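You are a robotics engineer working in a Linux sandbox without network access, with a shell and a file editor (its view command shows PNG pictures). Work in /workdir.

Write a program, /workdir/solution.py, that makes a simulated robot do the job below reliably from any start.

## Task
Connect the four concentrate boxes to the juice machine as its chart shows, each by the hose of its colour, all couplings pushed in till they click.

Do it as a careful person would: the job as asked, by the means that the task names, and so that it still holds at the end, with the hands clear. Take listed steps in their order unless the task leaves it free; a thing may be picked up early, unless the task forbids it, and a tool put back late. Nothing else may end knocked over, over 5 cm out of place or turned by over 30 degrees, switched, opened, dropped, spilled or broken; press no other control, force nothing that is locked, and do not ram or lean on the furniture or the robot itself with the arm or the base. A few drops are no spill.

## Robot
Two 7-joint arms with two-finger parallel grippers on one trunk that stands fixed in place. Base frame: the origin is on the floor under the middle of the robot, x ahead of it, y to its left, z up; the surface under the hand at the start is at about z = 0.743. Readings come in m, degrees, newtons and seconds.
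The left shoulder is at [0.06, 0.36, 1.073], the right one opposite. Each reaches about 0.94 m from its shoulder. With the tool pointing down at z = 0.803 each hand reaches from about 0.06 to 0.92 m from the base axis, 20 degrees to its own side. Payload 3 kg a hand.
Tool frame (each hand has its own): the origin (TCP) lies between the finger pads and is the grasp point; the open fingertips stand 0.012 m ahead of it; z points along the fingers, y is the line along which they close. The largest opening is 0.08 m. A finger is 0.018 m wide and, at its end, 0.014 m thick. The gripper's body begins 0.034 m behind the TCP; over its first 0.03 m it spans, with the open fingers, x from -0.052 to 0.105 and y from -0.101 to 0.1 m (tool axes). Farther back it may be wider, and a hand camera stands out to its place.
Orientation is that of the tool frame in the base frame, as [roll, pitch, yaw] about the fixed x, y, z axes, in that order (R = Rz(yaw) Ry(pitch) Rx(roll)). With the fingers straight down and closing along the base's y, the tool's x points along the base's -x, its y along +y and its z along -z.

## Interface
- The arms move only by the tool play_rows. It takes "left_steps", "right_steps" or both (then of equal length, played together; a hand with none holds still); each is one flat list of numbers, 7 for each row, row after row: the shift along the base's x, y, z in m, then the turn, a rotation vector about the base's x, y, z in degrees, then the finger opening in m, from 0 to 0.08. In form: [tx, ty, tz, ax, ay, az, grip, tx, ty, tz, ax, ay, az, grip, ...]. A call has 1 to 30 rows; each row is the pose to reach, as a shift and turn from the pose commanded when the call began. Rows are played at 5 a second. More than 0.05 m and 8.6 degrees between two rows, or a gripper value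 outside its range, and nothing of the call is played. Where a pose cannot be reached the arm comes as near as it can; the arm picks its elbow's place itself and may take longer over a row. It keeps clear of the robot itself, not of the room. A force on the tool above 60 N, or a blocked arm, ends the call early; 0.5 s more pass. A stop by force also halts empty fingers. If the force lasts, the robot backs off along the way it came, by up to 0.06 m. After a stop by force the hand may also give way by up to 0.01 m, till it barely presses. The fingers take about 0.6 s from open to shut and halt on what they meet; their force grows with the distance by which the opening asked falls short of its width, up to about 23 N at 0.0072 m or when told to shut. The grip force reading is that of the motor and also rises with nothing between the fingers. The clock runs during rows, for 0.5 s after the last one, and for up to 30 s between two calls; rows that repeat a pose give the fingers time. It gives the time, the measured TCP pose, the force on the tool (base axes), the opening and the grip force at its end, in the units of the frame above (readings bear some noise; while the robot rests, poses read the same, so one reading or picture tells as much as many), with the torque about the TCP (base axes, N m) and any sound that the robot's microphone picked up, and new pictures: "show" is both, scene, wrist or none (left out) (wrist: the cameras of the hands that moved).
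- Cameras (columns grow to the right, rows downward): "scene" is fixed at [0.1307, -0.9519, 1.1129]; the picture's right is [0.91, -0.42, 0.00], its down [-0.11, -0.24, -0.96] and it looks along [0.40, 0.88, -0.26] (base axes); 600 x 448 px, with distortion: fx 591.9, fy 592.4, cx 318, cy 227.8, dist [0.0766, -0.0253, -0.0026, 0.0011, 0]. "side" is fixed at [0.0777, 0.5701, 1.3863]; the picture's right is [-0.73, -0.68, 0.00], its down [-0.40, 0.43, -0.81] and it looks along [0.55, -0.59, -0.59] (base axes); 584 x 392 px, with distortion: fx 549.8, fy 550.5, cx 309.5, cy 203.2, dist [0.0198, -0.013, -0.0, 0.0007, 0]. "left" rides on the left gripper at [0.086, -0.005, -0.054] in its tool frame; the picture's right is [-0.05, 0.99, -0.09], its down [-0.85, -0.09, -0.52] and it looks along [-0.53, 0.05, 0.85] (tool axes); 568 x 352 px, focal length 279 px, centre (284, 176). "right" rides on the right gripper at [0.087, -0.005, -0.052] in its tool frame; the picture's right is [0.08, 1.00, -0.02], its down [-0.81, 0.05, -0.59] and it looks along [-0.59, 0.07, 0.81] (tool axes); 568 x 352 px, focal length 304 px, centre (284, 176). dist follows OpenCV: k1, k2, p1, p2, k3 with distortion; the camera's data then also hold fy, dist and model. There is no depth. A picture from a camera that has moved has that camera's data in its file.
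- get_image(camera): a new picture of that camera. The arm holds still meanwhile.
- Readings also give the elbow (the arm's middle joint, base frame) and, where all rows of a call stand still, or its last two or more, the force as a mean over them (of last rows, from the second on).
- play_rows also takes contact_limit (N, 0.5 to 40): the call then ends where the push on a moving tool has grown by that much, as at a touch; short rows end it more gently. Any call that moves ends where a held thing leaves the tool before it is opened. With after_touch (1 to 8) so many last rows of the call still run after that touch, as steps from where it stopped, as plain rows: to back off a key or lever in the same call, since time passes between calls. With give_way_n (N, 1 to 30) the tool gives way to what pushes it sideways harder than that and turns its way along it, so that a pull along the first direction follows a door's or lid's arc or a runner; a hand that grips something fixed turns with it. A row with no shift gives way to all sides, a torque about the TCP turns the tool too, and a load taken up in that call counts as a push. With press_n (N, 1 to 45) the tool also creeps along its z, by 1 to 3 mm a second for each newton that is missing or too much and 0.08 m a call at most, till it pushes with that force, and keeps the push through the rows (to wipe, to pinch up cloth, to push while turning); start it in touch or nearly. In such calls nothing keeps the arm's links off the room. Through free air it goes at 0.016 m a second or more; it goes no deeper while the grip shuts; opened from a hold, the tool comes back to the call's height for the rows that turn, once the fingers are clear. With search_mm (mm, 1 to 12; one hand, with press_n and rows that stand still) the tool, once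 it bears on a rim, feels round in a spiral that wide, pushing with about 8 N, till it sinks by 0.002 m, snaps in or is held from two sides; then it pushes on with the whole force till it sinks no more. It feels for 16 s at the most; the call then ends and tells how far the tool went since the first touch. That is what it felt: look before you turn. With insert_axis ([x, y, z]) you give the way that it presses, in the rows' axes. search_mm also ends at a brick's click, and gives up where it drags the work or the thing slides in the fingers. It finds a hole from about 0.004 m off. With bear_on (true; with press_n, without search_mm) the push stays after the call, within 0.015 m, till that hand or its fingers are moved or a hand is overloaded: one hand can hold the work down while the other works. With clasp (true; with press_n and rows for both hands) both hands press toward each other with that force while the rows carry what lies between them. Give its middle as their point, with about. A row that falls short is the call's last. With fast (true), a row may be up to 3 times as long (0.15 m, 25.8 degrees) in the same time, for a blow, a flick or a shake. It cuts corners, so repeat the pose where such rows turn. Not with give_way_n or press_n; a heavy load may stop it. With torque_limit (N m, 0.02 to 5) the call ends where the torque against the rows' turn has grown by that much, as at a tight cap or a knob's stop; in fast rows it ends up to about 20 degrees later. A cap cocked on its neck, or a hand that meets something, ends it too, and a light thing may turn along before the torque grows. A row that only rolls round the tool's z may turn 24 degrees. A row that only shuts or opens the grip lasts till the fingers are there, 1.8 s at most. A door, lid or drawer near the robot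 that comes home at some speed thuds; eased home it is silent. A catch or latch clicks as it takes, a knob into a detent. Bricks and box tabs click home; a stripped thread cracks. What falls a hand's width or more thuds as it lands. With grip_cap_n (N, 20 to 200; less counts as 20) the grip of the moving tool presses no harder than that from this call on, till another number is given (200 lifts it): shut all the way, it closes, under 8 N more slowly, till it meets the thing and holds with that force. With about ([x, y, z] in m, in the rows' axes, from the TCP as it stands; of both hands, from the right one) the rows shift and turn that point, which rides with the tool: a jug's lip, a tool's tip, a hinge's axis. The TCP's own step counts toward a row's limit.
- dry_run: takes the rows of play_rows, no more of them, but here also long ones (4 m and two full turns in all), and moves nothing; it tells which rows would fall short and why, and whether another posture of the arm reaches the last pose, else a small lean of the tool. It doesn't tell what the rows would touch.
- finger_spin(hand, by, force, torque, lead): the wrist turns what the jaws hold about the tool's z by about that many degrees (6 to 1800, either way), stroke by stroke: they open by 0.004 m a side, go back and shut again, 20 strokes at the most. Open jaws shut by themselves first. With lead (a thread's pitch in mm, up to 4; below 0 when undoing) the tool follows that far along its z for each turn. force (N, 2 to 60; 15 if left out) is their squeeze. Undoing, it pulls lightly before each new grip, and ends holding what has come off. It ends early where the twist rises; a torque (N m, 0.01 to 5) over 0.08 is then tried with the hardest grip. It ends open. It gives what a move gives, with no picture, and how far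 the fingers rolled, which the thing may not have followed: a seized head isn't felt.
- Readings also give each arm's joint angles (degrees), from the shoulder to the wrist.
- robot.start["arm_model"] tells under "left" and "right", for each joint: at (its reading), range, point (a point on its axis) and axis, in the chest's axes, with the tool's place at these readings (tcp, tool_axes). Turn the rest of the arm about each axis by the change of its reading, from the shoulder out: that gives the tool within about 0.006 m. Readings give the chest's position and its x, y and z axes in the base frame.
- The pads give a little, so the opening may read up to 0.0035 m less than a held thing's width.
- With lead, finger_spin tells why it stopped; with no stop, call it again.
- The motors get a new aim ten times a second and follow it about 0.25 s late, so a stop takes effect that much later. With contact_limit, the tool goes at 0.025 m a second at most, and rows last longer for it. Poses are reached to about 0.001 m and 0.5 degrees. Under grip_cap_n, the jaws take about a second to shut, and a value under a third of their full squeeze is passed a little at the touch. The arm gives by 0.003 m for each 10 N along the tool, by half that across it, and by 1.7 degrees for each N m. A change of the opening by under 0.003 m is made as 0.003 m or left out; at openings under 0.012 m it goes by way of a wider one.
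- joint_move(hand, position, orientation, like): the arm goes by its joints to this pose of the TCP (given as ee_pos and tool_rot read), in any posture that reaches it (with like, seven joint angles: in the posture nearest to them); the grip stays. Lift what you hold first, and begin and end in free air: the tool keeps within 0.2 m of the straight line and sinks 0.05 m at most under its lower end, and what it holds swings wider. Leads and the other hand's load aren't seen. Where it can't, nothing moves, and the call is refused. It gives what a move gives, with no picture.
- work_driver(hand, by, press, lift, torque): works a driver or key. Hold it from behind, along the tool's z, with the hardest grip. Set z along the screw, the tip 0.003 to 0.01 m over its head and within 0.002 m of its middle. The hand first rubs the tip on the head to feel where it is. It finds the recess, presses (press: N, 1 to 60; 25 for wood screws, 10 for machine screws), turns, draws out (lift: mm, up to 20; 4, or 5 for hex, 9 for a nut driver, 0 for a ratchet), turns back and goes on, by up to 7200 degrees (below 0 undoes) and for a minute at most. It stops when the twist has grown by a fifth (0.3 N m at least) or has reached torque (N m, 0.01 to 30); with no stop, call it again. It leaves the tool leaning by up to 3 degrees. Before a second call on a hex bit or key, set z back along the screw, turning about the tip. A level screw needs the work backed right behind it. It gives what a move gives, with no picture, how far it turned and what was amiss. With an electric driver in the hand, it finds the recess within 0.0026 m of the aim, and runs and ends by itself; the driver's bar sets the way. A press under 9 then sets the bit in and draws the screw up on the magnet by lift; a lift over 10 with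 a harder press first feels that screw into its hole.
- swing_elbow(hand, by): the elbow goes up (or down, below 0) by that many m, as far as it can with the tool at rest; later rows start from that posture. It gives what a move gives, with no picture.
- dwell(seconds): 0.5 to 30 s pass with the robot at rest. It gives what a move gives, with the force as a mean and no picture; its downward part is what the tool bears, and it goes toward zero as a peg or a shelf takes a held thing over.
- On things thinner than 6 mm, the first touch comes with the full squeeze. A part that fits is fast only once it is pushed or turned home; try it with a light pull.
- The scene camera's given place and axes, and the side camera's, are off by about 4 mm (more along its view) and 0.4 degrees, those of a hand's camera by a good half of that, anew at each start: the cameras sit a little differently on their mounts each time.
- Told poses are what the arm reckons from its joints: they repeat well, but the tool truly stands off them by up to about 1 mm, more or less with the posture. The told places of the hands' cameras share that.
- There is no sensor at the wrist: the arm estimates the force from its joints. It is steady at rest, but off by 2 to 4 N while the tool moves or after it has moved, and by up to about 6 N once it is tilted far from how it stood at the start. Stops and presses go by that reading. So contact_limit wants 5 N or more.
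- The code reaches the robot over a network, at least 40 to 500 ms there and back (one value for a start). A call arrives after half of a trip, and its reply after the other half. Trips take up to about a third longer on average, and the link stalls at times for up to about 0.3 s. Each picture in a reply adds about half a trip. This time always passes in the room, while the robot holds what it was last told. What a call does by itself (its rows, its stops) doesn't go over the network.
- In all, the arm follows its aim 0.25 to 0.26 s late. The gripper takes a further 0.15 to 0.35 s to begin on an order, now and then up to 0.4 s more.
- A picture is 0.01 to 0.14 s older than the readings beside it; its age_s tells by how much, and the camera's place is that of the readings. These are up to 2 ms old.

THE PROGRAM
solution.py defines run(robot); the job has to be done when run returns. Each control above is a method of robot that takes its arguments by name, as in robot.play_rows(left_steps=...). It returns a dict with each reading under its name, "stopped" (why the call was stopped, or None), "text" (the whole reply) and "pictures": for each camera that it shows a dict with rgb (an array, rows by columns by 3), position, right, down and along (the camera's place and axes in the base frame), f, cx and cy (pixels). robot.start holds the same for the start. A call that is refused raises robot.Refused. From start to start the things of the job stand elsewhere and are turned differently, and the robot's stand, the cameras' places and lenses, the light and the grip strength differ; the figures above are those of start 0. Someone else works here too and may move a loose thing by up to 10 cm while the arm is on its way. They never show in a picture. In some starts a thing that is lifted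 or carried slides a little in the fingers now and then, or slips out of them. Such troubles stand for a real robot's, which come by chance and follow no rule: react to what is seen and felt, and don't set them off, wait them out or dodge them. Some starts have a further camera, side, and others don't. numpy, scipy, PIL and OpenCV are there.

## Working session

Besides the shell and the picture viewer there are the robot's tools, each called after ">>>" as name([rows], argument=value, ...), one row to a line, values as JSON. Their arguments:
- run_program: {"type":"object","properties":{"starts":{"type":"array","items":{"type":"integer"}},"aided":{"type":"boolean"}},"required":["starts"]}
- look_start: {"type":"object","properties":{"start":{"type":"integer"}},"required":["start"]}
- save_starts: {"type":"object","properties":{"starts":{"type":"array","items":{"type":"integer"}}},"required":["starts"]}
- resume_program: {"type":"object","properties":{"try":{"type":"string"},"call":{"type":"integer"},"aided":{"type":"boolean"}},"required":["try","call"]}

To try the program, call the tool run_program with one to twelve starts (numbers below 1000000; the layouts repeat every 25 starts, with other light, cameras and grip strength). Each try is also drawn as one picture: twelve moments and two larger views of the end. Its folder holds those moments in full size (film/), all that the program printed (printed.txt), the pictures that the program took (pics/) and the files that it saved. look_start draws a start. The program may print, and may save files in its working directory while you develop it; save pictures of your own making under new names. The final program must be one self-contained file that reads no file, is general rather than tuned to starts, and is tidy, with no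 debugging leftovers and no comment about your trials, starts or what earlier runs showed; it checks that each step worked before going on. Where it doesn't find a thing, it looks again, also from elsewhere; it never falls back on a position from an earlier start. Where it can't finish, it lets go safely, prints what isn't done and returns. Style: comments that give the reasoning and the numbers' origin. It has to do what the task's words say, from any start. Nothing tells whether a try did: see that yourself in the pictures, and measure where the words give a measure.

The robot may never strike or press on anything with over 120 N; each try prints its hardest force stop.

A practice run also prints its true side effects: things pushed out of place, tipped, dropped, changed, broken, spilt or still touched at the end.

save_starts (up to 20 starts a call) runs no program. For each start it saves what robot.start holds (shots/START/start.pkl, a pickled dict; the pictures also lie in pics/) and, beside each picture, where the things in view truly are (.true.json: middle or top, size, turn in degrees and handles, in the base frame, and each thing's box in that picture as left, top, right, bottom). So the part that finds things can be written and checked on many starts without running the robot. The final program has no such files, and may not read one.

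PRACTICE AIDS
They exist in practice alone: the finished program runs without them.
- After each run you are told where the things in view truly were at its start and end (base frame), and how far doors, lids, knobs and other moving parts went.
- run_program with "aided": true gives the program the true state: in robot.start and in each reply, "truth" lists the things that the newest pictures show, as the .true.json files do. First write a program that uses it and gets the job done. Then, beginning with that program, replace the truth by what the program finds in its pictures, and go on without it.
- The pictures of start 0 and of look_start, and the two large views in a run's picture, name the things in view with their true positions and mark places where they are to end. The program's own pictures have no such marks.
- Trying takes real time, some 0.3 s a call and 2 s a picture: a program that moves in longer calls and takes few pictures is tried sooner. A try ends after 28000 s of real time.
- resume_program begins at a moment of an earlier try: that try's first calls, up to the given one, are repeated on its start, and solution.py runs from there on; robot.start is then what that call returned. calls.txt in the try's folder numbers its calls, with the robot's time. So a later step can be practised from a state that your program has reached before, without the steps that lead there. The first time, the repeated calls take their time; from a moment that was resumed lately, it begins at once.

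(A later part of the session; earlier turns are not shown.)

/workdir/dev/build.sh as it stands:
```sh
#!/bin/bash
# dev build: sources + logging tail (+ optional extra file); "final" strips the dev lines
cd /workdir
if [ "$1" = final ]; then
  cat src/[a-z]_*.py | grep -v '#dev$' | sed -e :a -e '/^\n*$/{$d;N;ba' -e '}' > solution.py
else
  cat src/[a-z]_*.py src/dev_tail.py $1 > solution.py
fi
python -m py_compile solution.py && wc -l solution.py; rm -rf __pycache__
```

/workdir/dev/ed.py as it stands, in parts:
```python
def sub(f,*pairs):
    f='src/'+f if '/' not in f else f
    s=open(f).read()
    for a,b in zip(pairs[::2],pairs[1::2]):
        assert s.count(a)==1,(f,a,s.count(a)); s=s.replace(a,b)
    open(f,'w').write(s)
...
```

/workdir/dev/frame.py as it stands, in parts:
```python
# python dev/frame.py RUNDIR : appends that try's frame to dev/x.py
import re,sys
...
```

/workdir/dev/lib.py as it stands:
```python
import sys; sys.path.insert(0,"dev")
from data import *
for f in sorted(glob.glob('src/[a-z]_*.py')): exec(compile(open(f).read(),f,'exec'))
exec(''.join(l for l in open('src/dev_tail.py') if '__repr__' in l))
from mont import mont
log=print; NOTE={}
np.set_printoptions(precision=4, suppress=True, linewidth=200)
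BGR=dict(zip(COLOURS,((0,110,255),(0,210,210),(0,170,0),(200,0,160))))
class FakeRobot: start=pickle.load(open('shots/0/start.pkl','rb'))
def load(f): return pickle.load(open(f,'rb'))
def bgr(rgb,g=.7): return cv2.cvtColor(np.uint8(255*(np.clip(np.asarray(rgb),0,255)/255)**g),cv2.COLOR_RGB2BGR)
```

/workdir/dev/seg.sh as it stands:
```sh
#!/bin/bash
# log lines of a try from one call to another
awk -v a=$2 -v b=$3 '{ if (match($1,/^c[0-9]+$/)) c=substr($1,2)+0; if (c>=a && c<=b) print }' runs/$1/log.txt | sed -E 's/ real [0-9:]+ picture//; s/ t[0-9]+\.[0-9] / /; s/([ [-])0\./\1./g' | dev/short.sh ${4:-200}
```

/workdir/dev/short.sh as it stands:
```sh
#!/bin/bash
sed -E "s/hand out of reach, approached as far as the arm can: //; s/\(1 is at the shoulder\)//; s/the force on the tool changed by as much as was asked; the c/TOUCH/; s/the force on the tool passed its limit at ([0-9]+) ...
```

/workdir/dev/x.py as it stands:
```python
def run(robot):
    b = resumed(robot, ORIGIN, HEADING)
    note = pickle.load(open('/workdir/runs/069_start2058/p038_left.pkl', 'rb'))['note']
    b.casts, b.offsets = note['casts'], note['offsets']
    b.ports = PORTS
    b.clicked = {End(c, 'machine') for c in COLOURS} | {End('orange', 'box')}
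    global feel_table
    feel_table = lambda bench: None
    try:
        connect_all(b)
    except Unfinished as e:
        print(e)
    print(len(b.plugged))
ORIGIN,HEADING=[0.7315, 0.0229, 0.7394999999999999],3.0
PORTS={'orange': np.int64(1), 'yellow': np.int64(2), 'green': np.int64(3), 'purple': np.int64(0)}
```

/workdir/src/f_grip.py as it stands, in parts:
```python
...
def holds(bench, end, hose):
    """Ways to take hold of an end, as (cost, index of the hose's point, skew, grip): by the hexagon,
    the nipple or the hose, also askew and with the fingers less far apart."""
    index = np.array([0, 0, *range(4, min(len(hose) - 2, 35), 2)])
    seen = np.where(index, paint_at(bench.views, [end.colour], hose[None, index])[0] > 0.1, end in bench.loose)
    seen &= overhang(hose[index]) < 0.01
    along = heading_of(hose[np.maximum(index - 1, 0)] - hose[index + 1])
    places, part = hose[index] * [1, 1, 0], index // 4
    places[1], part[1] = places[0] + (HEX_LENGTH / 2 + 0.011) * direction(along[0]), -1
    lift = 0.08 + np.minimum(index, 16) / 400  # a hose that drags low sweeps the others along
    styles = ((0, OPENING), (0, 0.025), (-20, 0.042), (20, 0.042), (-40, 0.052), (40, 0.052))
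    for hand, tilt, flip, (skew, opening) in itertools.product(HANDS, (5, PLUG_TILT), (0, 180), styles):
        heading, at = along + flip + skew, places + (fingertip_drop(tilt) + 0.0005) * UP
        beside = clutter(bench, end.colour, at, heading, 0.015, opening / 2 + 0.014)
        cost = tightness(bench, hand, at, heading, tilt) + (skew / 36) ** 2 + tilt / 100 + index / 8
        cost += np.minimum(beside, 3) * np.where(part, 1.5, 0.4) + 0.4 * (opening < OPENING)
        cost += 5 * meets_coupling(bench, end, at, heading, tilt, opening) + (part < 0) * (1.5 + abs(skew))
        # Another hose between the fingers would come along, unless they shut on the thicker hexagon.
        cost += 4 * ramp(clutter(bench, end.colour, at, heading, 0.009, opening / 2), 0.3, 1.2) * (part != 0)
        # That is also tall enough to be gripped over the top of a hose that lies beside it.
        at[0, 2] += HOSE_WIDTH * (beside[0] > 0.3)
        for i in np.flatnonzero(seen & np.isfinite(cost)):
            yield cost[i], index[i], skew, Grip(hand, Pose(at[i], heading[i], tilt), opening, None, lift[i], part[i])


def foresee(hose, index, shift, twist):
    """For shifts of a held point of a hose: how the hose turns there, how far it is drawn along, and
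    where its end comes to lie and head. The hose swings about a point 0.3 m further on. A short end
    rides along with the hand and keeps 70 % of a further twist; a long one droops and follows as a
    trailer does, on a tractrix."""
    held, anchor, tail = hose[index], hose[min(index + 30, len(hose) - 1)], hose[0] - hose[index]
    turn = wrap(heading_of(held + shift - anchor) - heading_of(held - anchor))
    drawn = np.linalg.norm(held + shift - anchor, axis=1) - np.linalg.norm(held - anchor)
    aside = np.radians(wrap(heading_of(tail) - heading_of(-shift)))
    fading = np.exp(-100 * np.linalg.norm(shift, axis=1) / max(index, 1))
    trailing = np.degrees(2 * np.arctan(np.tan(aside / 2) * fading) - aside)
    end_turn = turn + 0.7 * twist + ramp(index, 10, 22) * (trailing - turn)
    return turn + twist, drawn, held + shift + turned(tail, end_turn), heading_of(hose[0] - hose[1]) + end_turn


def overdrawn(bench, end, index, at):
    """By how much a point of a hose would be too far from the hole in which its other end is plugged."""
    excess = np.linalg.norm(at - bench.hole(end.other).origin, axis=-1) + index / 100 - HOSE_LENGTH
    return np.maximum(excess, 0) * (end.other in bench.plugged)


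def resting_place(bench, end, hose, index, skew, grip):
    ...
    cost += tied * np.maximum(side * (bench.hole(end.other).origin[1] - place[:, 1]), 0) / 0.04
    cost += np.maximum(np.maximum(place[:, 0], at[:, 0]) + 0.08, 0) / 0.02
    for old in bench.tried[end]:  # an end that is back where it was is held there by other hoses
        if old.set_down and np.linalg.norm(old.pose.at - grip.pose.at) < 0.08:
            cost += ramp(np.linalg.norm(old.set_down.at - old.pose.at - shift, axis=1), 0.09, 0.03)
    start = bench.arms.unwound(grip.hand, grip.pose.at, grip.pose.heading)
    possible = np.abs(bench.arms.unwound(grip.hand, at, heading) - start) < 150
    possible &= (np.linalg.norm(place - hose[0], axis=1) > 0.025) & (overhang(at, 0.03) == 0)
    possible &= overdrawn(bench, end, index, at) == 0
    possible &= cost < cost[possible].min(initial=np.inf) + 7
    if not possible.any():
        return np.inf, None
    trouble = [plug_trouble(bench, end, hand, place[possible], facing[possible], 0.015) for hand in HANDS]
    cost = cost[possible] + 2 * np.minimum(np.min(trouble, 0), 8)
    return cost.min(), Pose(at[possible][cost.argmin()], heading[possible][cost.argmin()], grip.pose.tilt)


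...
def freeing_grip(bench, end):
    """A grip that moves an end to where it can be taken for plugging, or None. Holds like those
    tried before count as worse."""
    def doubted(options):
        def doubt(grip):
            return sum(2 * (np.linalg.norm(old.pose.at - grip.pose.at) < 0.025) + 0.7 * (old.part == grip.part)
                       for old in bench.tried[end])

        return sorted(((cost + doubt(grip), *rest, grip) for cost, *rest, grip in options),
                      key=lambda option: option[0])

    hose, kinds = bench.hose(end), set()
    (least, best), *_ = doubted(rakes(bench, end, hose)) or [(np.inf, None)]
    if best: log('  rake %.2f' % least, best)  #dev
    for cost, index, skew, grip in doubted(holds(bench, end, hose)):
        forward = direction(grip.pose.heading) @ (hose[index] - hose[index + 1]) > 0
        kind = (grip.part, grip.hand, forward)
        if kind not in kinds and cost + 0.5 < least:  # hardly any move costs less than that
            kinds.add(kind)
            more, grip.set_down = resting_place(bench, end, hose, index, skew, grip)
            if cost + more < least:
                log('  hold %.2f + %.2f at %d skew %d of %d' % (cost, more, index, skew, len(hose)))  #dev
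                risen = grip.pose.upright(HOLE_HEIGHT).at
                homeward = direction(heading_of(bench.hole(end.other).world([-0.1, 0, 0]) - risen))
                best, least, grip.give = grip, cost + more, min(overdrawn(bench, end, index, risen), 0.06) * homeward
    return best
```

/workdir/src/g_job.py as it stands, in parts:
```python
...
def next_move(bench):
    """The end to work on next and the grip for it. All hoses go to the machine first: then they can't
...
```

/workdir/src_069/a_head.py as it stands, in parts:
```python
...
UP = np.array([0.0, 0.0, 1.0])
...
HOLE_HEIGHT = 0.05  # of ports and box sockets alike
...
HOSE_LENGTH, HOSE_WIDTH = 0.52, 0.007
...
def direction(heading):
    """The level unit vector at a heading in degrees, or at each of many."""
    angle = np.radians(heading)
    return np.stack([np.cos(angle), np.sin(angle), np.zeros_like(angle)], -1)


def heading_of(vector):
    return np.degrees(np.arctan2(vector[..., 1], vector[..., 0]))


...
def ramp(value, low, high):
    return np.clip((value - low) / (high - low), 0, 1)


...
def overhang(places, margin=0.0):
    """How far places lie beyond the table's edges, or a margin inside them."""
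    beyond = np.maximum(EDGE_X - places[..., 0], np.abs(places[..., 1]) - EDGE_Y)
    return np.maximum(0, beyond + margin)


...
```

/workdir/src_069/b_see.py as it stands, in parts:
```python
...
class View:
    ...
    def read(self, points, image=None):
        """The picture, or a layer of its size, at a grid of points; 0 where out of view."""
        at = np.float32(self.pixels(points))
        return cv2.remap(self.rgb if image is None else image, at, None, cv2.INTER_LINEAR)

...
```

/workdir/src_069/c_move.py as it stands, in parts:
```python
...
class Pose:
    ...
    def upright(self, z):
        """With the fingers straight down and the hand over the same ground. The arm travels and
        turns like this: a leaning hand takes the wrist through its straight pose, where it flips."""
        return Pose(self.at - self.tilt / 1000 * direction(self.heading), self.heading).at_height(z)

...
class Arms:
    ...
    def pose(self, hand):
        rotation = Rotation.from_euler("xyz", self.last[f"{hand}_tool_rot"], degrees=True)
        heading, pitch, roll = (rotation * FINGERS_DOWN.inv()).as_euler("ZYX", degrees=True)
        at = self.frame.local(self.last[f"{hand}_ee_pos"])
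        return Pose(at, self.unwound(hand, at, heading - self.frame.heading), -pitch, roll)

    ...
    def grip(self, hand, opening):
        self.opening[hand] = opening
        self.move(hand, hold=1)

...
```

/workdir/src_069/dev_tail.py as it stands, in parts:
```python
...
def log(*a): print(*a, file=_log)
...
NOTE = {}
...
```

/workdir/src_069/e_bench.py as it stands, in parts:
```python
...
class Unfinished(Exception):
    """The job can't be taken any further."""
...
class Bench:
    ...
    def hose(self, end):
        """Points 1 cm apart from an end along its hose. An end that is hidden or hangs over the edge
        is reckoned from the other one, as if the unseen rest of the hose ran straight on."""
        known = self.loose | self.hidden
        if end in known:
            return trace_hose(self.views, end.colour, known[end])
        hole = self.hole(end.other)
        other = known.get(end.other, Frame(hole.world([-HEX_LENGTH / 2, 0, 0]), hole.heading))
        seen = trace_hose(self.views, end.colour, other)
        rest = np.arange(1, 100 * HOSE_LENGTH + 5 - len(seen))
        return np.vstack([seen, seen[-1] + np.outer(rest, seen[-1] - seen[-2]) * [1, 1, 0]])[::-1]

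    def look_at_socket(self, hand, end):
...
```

View /workdir/view/a.png

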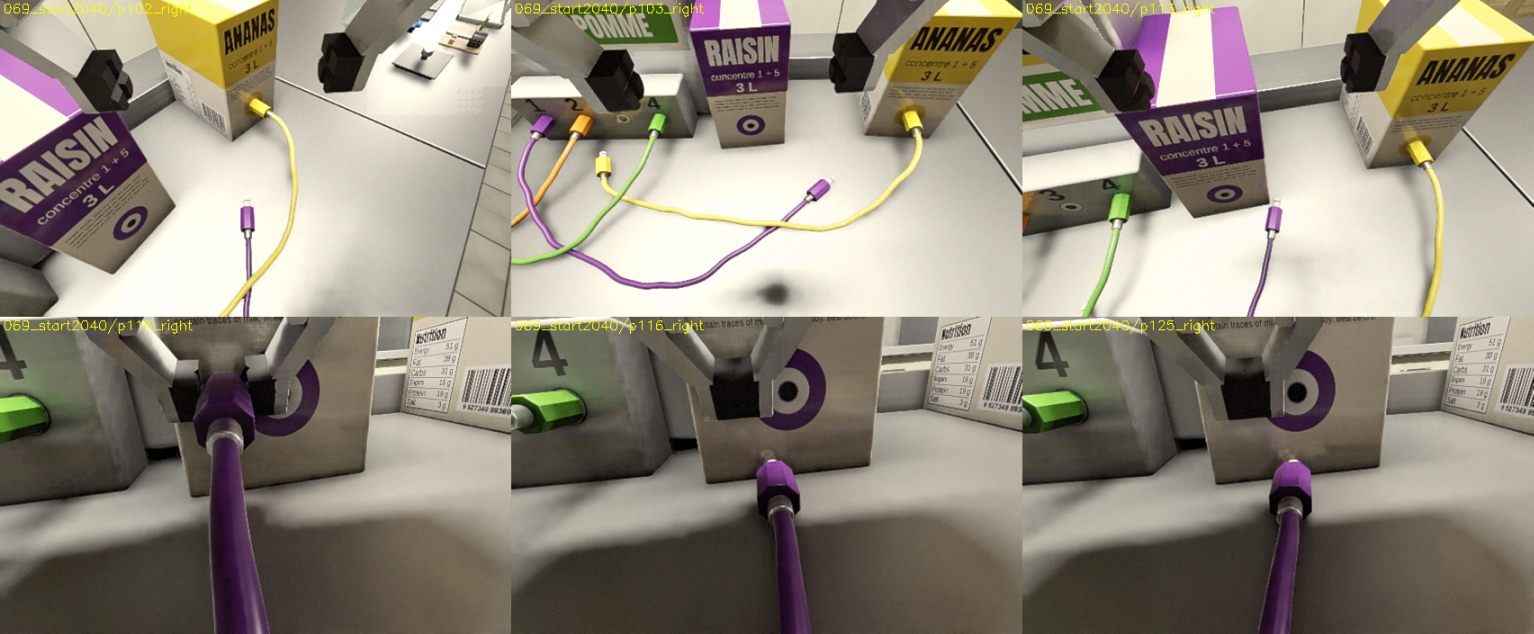

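```bash
cd /workdir && python - <<'EOF'
import pickle,glob
n=pickle.load(open('runs/069_start2058/p038_left.pkl','rb'))['note']
for f in glob.glob('runs/070_start2058/p*.pkl'):
    p=pickle.load(open(f,'rb')); p['note']={**n,**p['note']}
    import os
    os.makedirs('/tmp/r070',exist_ok=True)
    try: pickle.dump(p,open(f,'wb'))
    except Exception as e: print(e); break
EOF
S=.0031 python dev/top.py 070_start2058 0 11 3; grep -E "GRIP|hold " runs/070_start2058/log.txt | grep -B1 GRIP | grep -v "^--" | cut -c1-100
```

```text
  hold 2.80 + 26.25 at 22 skew 0 of 56
GRIP left (-0.342 -0.120 0.0132 h9 t5) -> (-0.132 0.100 0.0132 h-62 t5)
  hold 3.50 + 10.63 at 22 skew 0 of 56
GRIP left (-0.330 0.001 0.0132 h-15 t5) -> (-0.135 0.161 0.0132 h-68 t5)
  hold 6.20 + 11.52 at 22 skew 0 of 56
GRIP left (-0.337 -0.022 0.0132 h-9 t5) -> (-0.142 0.158 0.0132 h-64 t5)
  hold 8.90 + 12.09 at 22 skew 0 of 56
GRIP left (-0.336 -0.020 0.0132 h-7 t5) -> (-0.141 0.160 0.0132 h-63 t5)
  hold 4.81 + 15.54 at 26 skew 0 of 56
GRIP left (-0.298 -0.033 0.0132 h-21 t5) -> (-0.118 -0.193 0.0132 h35 t5)
  hold 5.60 + 13.17 at 22 skew 0 of 56
GRIP left (-0.342 -0.058 0.0132 h-12 t5) -> (-0.147 0.162 0.0132 h-74 t5)
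  hold 8.55 + 12.24 at 22 skew 0 of 56
GRIP left (-0.341 -0.047 0.0154 h0 t30) -> (-0.131 0.173 0.0154 h-64 t30)
  hold 5.34 + 17.35 at 30 skew 0 of 56
GRIP right (-0.259 -0.044 0.0132 h-18 t5) -> (-0.124 -0.264 0.0132 h50 t5)
GRIP right (-0.283 -0.423 0.0155 h-84 t30)
GRIP right (-0.224 -0.274 0.0155 h-69 t30)
  hold 6.00 + 17.20 at 26 skew 0 of 56
GRIP right (-0.297 -0.030 0.0132 h-18 t5) -> (-0.132 -0.250 0.0132 h47 t5)
GRIP right (-0.246 -0.489 0.0155 h-84 t30)
```

View /workdir/view/a.png

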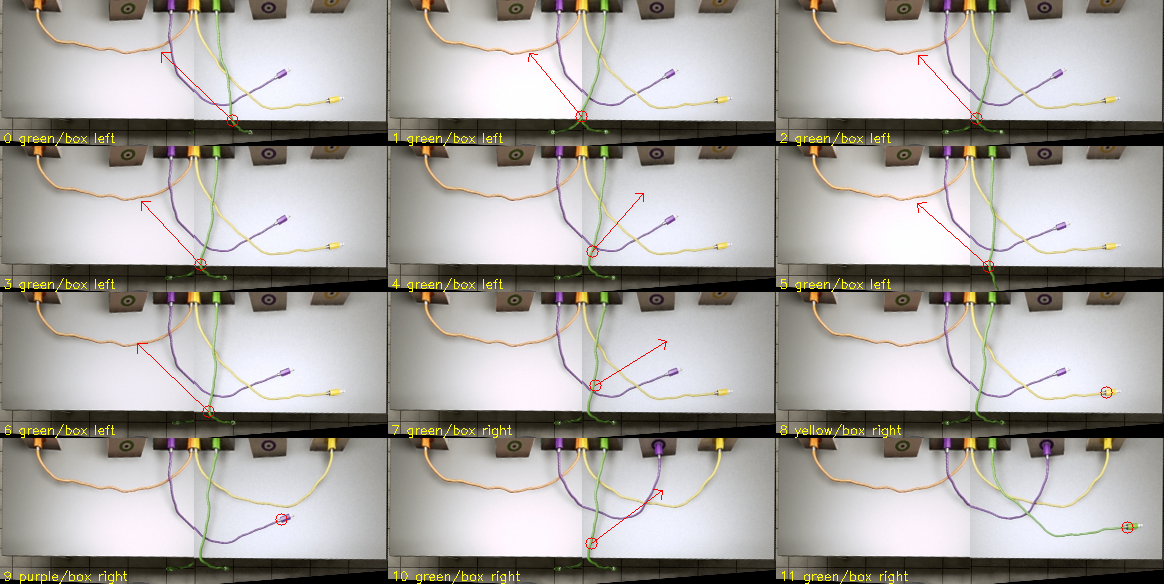

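```bash
cd /workdir && dev/seg.sh 070_start2058 29 41 150 | grep -v "^ c[0-9]* r " | head -20;  dev/seg.sh 070_start2058 84 92 150 | grep -v "^ c[0-9]* r " | head -10; dev/seg.sh 070_start2058 205 220 150 | grep -v "^ c[0-9]* l " | head -20; grep -n "def overhang" -A5 src/*.py
```

```text
 c29 l [-.3348 .0028 .2507] -15 0 -0 F [-.8,1.0,.0] g .0335 J 19 2 47 32 
 c30 l [-.3294 .0004 .0375] -15 5 -0 F [-.7,2.1,-.3] g .0335 J 6 -23 12 52 {cl11} 
 c31 l [-.3289 .0004 .0135] -15 5 -0 F [-.5,.6,.7] g .0335 J 3 -24 10 54 {cl7} 
 c32 l [-.329 .0003 .0135] -15 5 0 F [.3,.2,1.1] g .005 J 3 -25 10 55 
 c33 l [-.1367 .1651 .1331] -68 -0 -0 F [-.9,.7,-.4] g .005 J 17 -10 36 -39 {cl11} 
 c34 l [-.1341 .1604 .0376] -68 5 0 F [-.3,.2,-.3] g .005 J 15 -12 19 -38 {cl11} 
 c35 l [-.134 .1605 .0194] -68 5 0 F [.4,.9,2.3] g .005 J 14 -13 17 -38 {cl7} TOUCH 
 c36 l [-.1343 .1607 .0192] -68 5 -0 F [1.0,.3,2.2] g .005 J 14 -13 18 -38 {cl7} TOUCH 
 c37 l [-.1348 .1605 .0188] -68 5 -0 F [-.3,.1,3.1] g .0342 J 14 -13 18 -38 
 c38 l [-.162 .1654 .129 ] -68 -0 -0 F [.1,.3,-.9] g .0342 J 18 -9 33 -38 {cl11} 
 c39 l [-.1612 .1647 .1306] -88 0 1 F [.1,1.8,-.5] g .0799 J 20 -11 32 -57 {cl11} 
 c40 l [-.1614 .1645 .1304] -68 0 0 F [-.2,.5,.0] g .0799 J 17 -9 32 -38 {cl11} 
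 c41 l [-.1615 .1649 .3101] -68 0 0 F [.5,.9,-2.1] g .0799 J 19 0 57 -45 {cl7} 
 c84 l [-.3029 -.0306 .249 ] -21 -0 0 F [.2,1.9,-.9] g .0346 J 51 -5 49 32 
 c85 l [-.2971 -.0325 .0385] -21 5 -0 F [.0,.8,.7] g .0346 J 26 -44 22 60 {cl11} 
 c86 l [-.2984 -.0322 .0137] -21 5 -0 F [1.2,.9,.3] g .0346 J 23 -47 20 63 {cl7} 
 c87 l [-.2984 -.0322 .0136] -21 5 -0 F [1.6,.9,.1] g .0058 J 23 -47 20 63 
 c88 l [-.1218 -.1956 .1321] 36 -0 0 F [-.2,.0,-.9] g .0058 J 23 -21 65 90 {cl11} 
 c89 l [-.1185 -.1929 .0395] 36 5 0 F [.1,.4,-.6] g .0058 J 18 -25 58 93 {cl11} 
 c90 l [-.1179 -.1926 .0152] 36 5 0 F [-.1,.2,.6] g .0058 J 17 -25 57 93 {cl7} 
 c91 l [-.118 -.1927 .0151] 36 5 0 F [-.7,-.1,.7] g .0338 J 17 -25 57 93 
 c92 l [-.1521 -.1958 .1292] 35 0 -0 F [1.3,1.7,-3.3] g .0338 J 24 -22 60 94 {cl11} 
 c205 r [-.2971 -.0296 .0135] -18 5 0 F [-.2,.9,5.6] g .0338 J -2 -15 12 71 {cl7} 
 c206 r [-.2974 -.0295 .0135] -18 5 0 F [-1.5,.1,5.0] g .0054 J -1 -15 12 71 
 c207 r [-.1354 -.2534 .1321] 48 0 0 F [-2.2,.5,1.1] g .0054 J 9 -5 35 -34 {cl11} 
 c208 r [-.1323 -.2498 .0382] 48 5 -0 F [.2,.6,2.2] g .0054 J 9 -6 19 -35 {cl11} 
 c209 r [-.1323 -.2498 .0156] 48 5 -0 F [-.2,-.7,2.6] g .005 J 8 -6 17 -34 {cl7} 
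 c210 r [-.1324 -.2499 .0156] 48 5 -0 F [-.2,-.4,2.2] g .0342 J 8 -6 17 -34 
 c211 r [-.1553 -.253 .1289] 48 -0 0 F [-.1,1.3,-1.2] g .0342 J 10 -5 34 -34 {cl11} 
 c212 r [-.1564 -.2538 .1309] 28 0 -0 F [.3,.8,.7] g .0799 J 7 -3 33 -15 {cl11} 
 c213 r [-.1558 -.2538 .1301] 48 0 -0 F [.5,.8,-.2] g .0799 J 10 -5 33 -34 {cl11} 
 c214 r [-.1554 -.2537 .2941] 48 -0 -0 F [1.7,3.3,-2.3] g .0799 J 11 0 56 -37 {cl7} TOUCH 
NOTE hooked
 c215 r [-.134 -.2545 .0762] 48 -0 0 F [-.3,.8,3.0] g .0799 J 8 -7 29 -33 {cl11} 
 c216 r [-.154 -.2537 .1292] 48 0 0 F [.6,.1,-.1] g .0799 J 10 -5 33 -34 {cl11} 
 c217 r [-.1536 -.2548 .1302] 28 -0 -0 F [.4,.7,.5] g .0799 J 7 -4 34 -15 {cl11} 
 c218 r [-.1535 -.2544 .1301] 48 -0 -0 F [-1.1,.5,.9] g .0799 J 10 -6 34 -33 {cl11} 
 c219 r [-.1538 -.2548 .3103] 47 -0 -0 F [-.8,1.1,-.6] g .0799 J 11 0 58 -37 {cl9} 
 c220 r [-.281 -.2647 .4367] 0 -7 0 F [.5,1.1,-.5] g .0799 J 12 5 84 6 
src/a_head.py:81:def overhang(places, margin=0.0):
src/a_head.py-82-    """How far places lie beyond the table's edges, or a margin inside them."""
src/a_head.py-83-    beyond = np.maximum(EDGE_X - places[..., 0], np.abs(places[..., 1]) - EDGE_Y)
src/a_head.py-84-    return np.maximum(0, beyond + margin)
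src/a_head.py-85-
src/a_head.py-86-
```

```bash
cd /workdir && python - <<'EOF'
import sys
sys.path.insert(0,'dev')
from ed import *
sub('src/f_grip.py',
"""    lift = 0.08 + np.minimum(index, 16) / 400  # a hose that drags low sweeps the others along
""",
"""    lift = 0.08 + np.minimum(index, 16) / 400  # a hose that drags low sweeps the others along
    if end.other in bench.plugged and overhang(hose[0]):  # up to 22 cm hang down and have to clear the edge
        lift = np.maximum(lift, index / 100 * (index < 25))
""",
"def foresee(hose, index, shift, twist):", "def foresee(hose, index, lift, shift, twist):",
"""A short end
    rides along with the hand and keeps 70 % of a further twist; a long one droops and follows as a
    trailer does, on a tractrix.\"\"\"""",
"""An end that
    is lifted clear rides along with the hand and keeps 70 % of a further twist; a longer one follows
    as a trailer does, on a tractrix.\"\"\"""",
"ramp(index, 10, 22) * (trailing - turn)", "ramp(index / 100 - lift, 0, 0.1) * (trailing - turn)",
"foresee(hose, index, shift, twist)\n", "foresee(hose, index, grip.lift, shift, twist)\n",
"overdrawn(bench, end, index, at) == 0", "overdrawn(bench, end, index, at + grip.lift * UP) == 0",
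"risen = grip.pose.upright(HOLE_HEIGHT).at", "risen = grip.pose.upright(grip.pose.at[2] + grip.lift).at",
"min(overdrawn(bench, end, index, risen), 0.06)", "min(overdrawn(bench, end, index, risen), 0.1)")
s=open('dev/x.py').read()
s=s.replace("    b.ports = PORTS\n","    b.ports = PORTS; NOTE.update(note)\n    global next_move\n    old, n = next_move, [0]\n    def next_move(bench):\n        n[0] += 1\n        r = old(bench)\n        if n[0] > 3 or r[0].colour != 'green':\n            log('NEXT', *r); raise Unfinished('enough')\n        return r\n")
open('dev/x.py','w').write(s)
EOF
dev/build.sh dev/x.py
```

```text
1821 solution.py
```

>>> resume_program(try="069_start2058", call=240)

```text
start 2058: the program ran to its end; ended at 1079 s after 50 calls; force stops 0; side effects: none; picture: runs/071_start2058/film.png
truly, at the start (base frame, m): orange hose middle [0.581, 0.082, 0.746]; orange coupling middle [0.548, 0.365, 0.749], turned 10.0 degrees; orange coupling middle [0.665, -0.19, 0.749], turned -175.0 degrees; green hose middle [0.419, -0.081, 0.745]; green coupling middle [0.476, 0.194, 0.749], turned -113.0 degrees; green coupling middle [0.467, -0.351, 0.749], turned -166.0 degrees; purple hose middle [0.588, -0.04, 0.746]; purple coupling middle [0.525, 0.236, 0.749], turned 41.0 degrees; purple coupling middle [0.664, -0.312, 0.749], turned -162.0 degrees; yellow hose middle [0.453, -0.016, 0.744]; yellow coupling middle [0.441, 0.268, 0.749], turned 178.0 degrees; yellow coupling middle [0.524, -0.284, 0.749], turned -159.0 degrees; grape concentrate box middle [0.76, -0.205, 0.835], turned -81.0 degrees; pineapple concentrate box middle [0.737, -0.433, 0.835], turned -165.0 degrees; apple concentrate box middle [0.767, 0.237,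 0.835], turned -85.0 degrees; orange concentrate box middle [0.726, 0.445, 0.835], turned -144.0 degrees
truly, at the end (base frame, m): orange hose middle [0.614, 0.266, 0.762]; orange coupling middle [0.695, 0.486, 0.789], turned 5.0 degrees; orange coupling middle [0.712, 0.052, 0.789], turned -167.0 degrees; green hose middle [0.568, 0.06, 0.767]; green coupling middle [0.681, 0.23, 0.79], turned 82.0 degrees; green coupling middle [0.718, -0.065, 0.79], turned 135.0 degrees; purple hose middle [0.522, -0.028, 0.753]; purple coupling middle [0.71, 0.109, 0.79], turned -20.0 degrees; purple coupling middle [0.549, -0.26, 0.749], turned -146.0 degrees; yellow hose middle [0.518, -0.168, 0.756]; yellow coupling middle [0.715, -0.007, 0.79], turned -63.0 degrees; yellow coupling middle [0.477, -0.424, 0.749], turned -167.0 degrees
enough
6
```

```bash
cd /workdir && dev/build.sh; dev/sum.sh 071; S=.0031 python dev/top.py 071_start2058 0 2 3; dev/seg.sh 071_start2058 8 22 150 | grep -v "^ c[0-9]* r " | head -20
```

```text
1798 solution.py
== runs/071_start2058 real 11:01:29 real 11:04:46  untwist 1 reach 0
| c6 gb Lfree | c26 gb L + | c50 yb
 c8 p005_right
 hold 2.80 + 26.95 at 22 skew 0 of 56
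 hold 2.80 + 21.75 at 22 skew 0 of 56
GRIP left (-.342 -.120 .0132 h9 t5) -> (-.132 .100 .0132 h-62 t5)
 c9 l [-.3464 -.1202 .2502] 9 0 -0 F [-1.0,.7,.2] g .0338 J 52 -16 53 78 
 c10 l [-.3418 -.1192 .0373] 9 5 0 F [-.5,.2,.6] g .0338 J 30 -45 33 99 {cl11} 
 c11 l [-.3414 -.1194 .0138] 9 5 0 F [.8,.7,.6] g .0338 J 27 -47 31 100 {cl7} 
 c12 l [-.3415 -.1193 .0139] 9 5 0 F [.5,.8,.6] g .005 J 27 -47 31 100 
 c13 l [-.181 .0226 .2332] -35 0 0 F [.1,-.1,-.8] g .005 J 55 -22 53 17 {cl11} 
 c14 l [-.1345 .1042 .2328] -62 -0 -0 F [-1.0,.3,-.9] g .005 J 58 -24 53 -18 {cl11} 
 c15 l [-.1317 .1007 .0383] -62 5 0 F [-.6,1.1,1.0] g .005 J 37 -45 30 -6 {cl11} 
 c16 l [-.1312 .0995 .0204] -62 5 0 F [1.5,-.8,3.7] g .005 J 35 -47 28 -5 {cl7} TOUCH 
 c17 l [-.1309 .0994 .02 ] -62 5 0 F [.5,.1,3.7] g .005 J 35 -47 28 -5 {cl7} TOUCH 
 c18 l [-.1318 .1002 .0191] -62 5 0 F [.1,-.6,.3] g .0338 J 35 -47 28 -5 
 c19 l [-.1544 .1046 .1294] -63 -0 0 F [1.7,.0,.1] g .0338 J 46 -33 41 -11 {cl11} 
 c20 l [-.1539 .1051 .1297] -82 -0 -0 F [-.2,-.9,-.8] g .0799 J 51 -37 43 -29 {cl11} 
 c21 l [-.1538 .1053 .1302] -62 0 -0 F [-.4,.8,-1.4] g .0799 J 47 -33 41 -11 {cl11} 
 c22 l [-.1541 .1048 .3096] -62 0 -0 F [.0,.7,-1.9] g .0799 J 64 -9 59 -27 {cl7} 
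```

View /workdir/view/a.png

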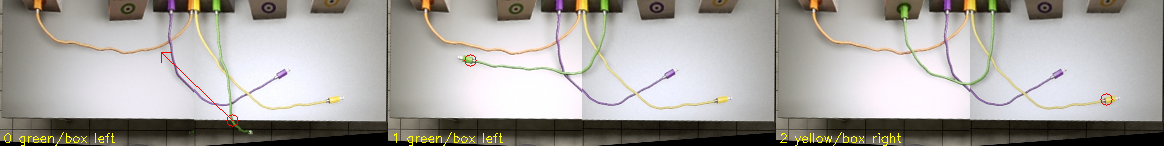

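```bash
cd /workdir && python - <<'EOF'
import sys
sys.path.insert(0,'dev')
from ed import *
sub('src/e_bench.py',
"""        rest = np.arange(1, 100 * HOSE_LENGTH + 5 - len(seen))
        return np.vstack([seen, seen[-1] + np.outer(rest, seen[-1] - seen[-2]) * [1, 1, 0]])[::-1]
""",
"""        rest = np.arange(1, 100 * HOSE_LENGTH + 5 - len(seen)) / 100
        return np.vstack([seen, seen[-1] + np.outer(rest, direction(heading_of(seen[-1] - seen[-8:][0])))])[::-1]
""")
EOF
dev/build.sh; python dev/mock.py 052_start723 260 2>&1 | tail -3; cp -r src src_072
```

```text
1798 solution.py
ok, cut off
```

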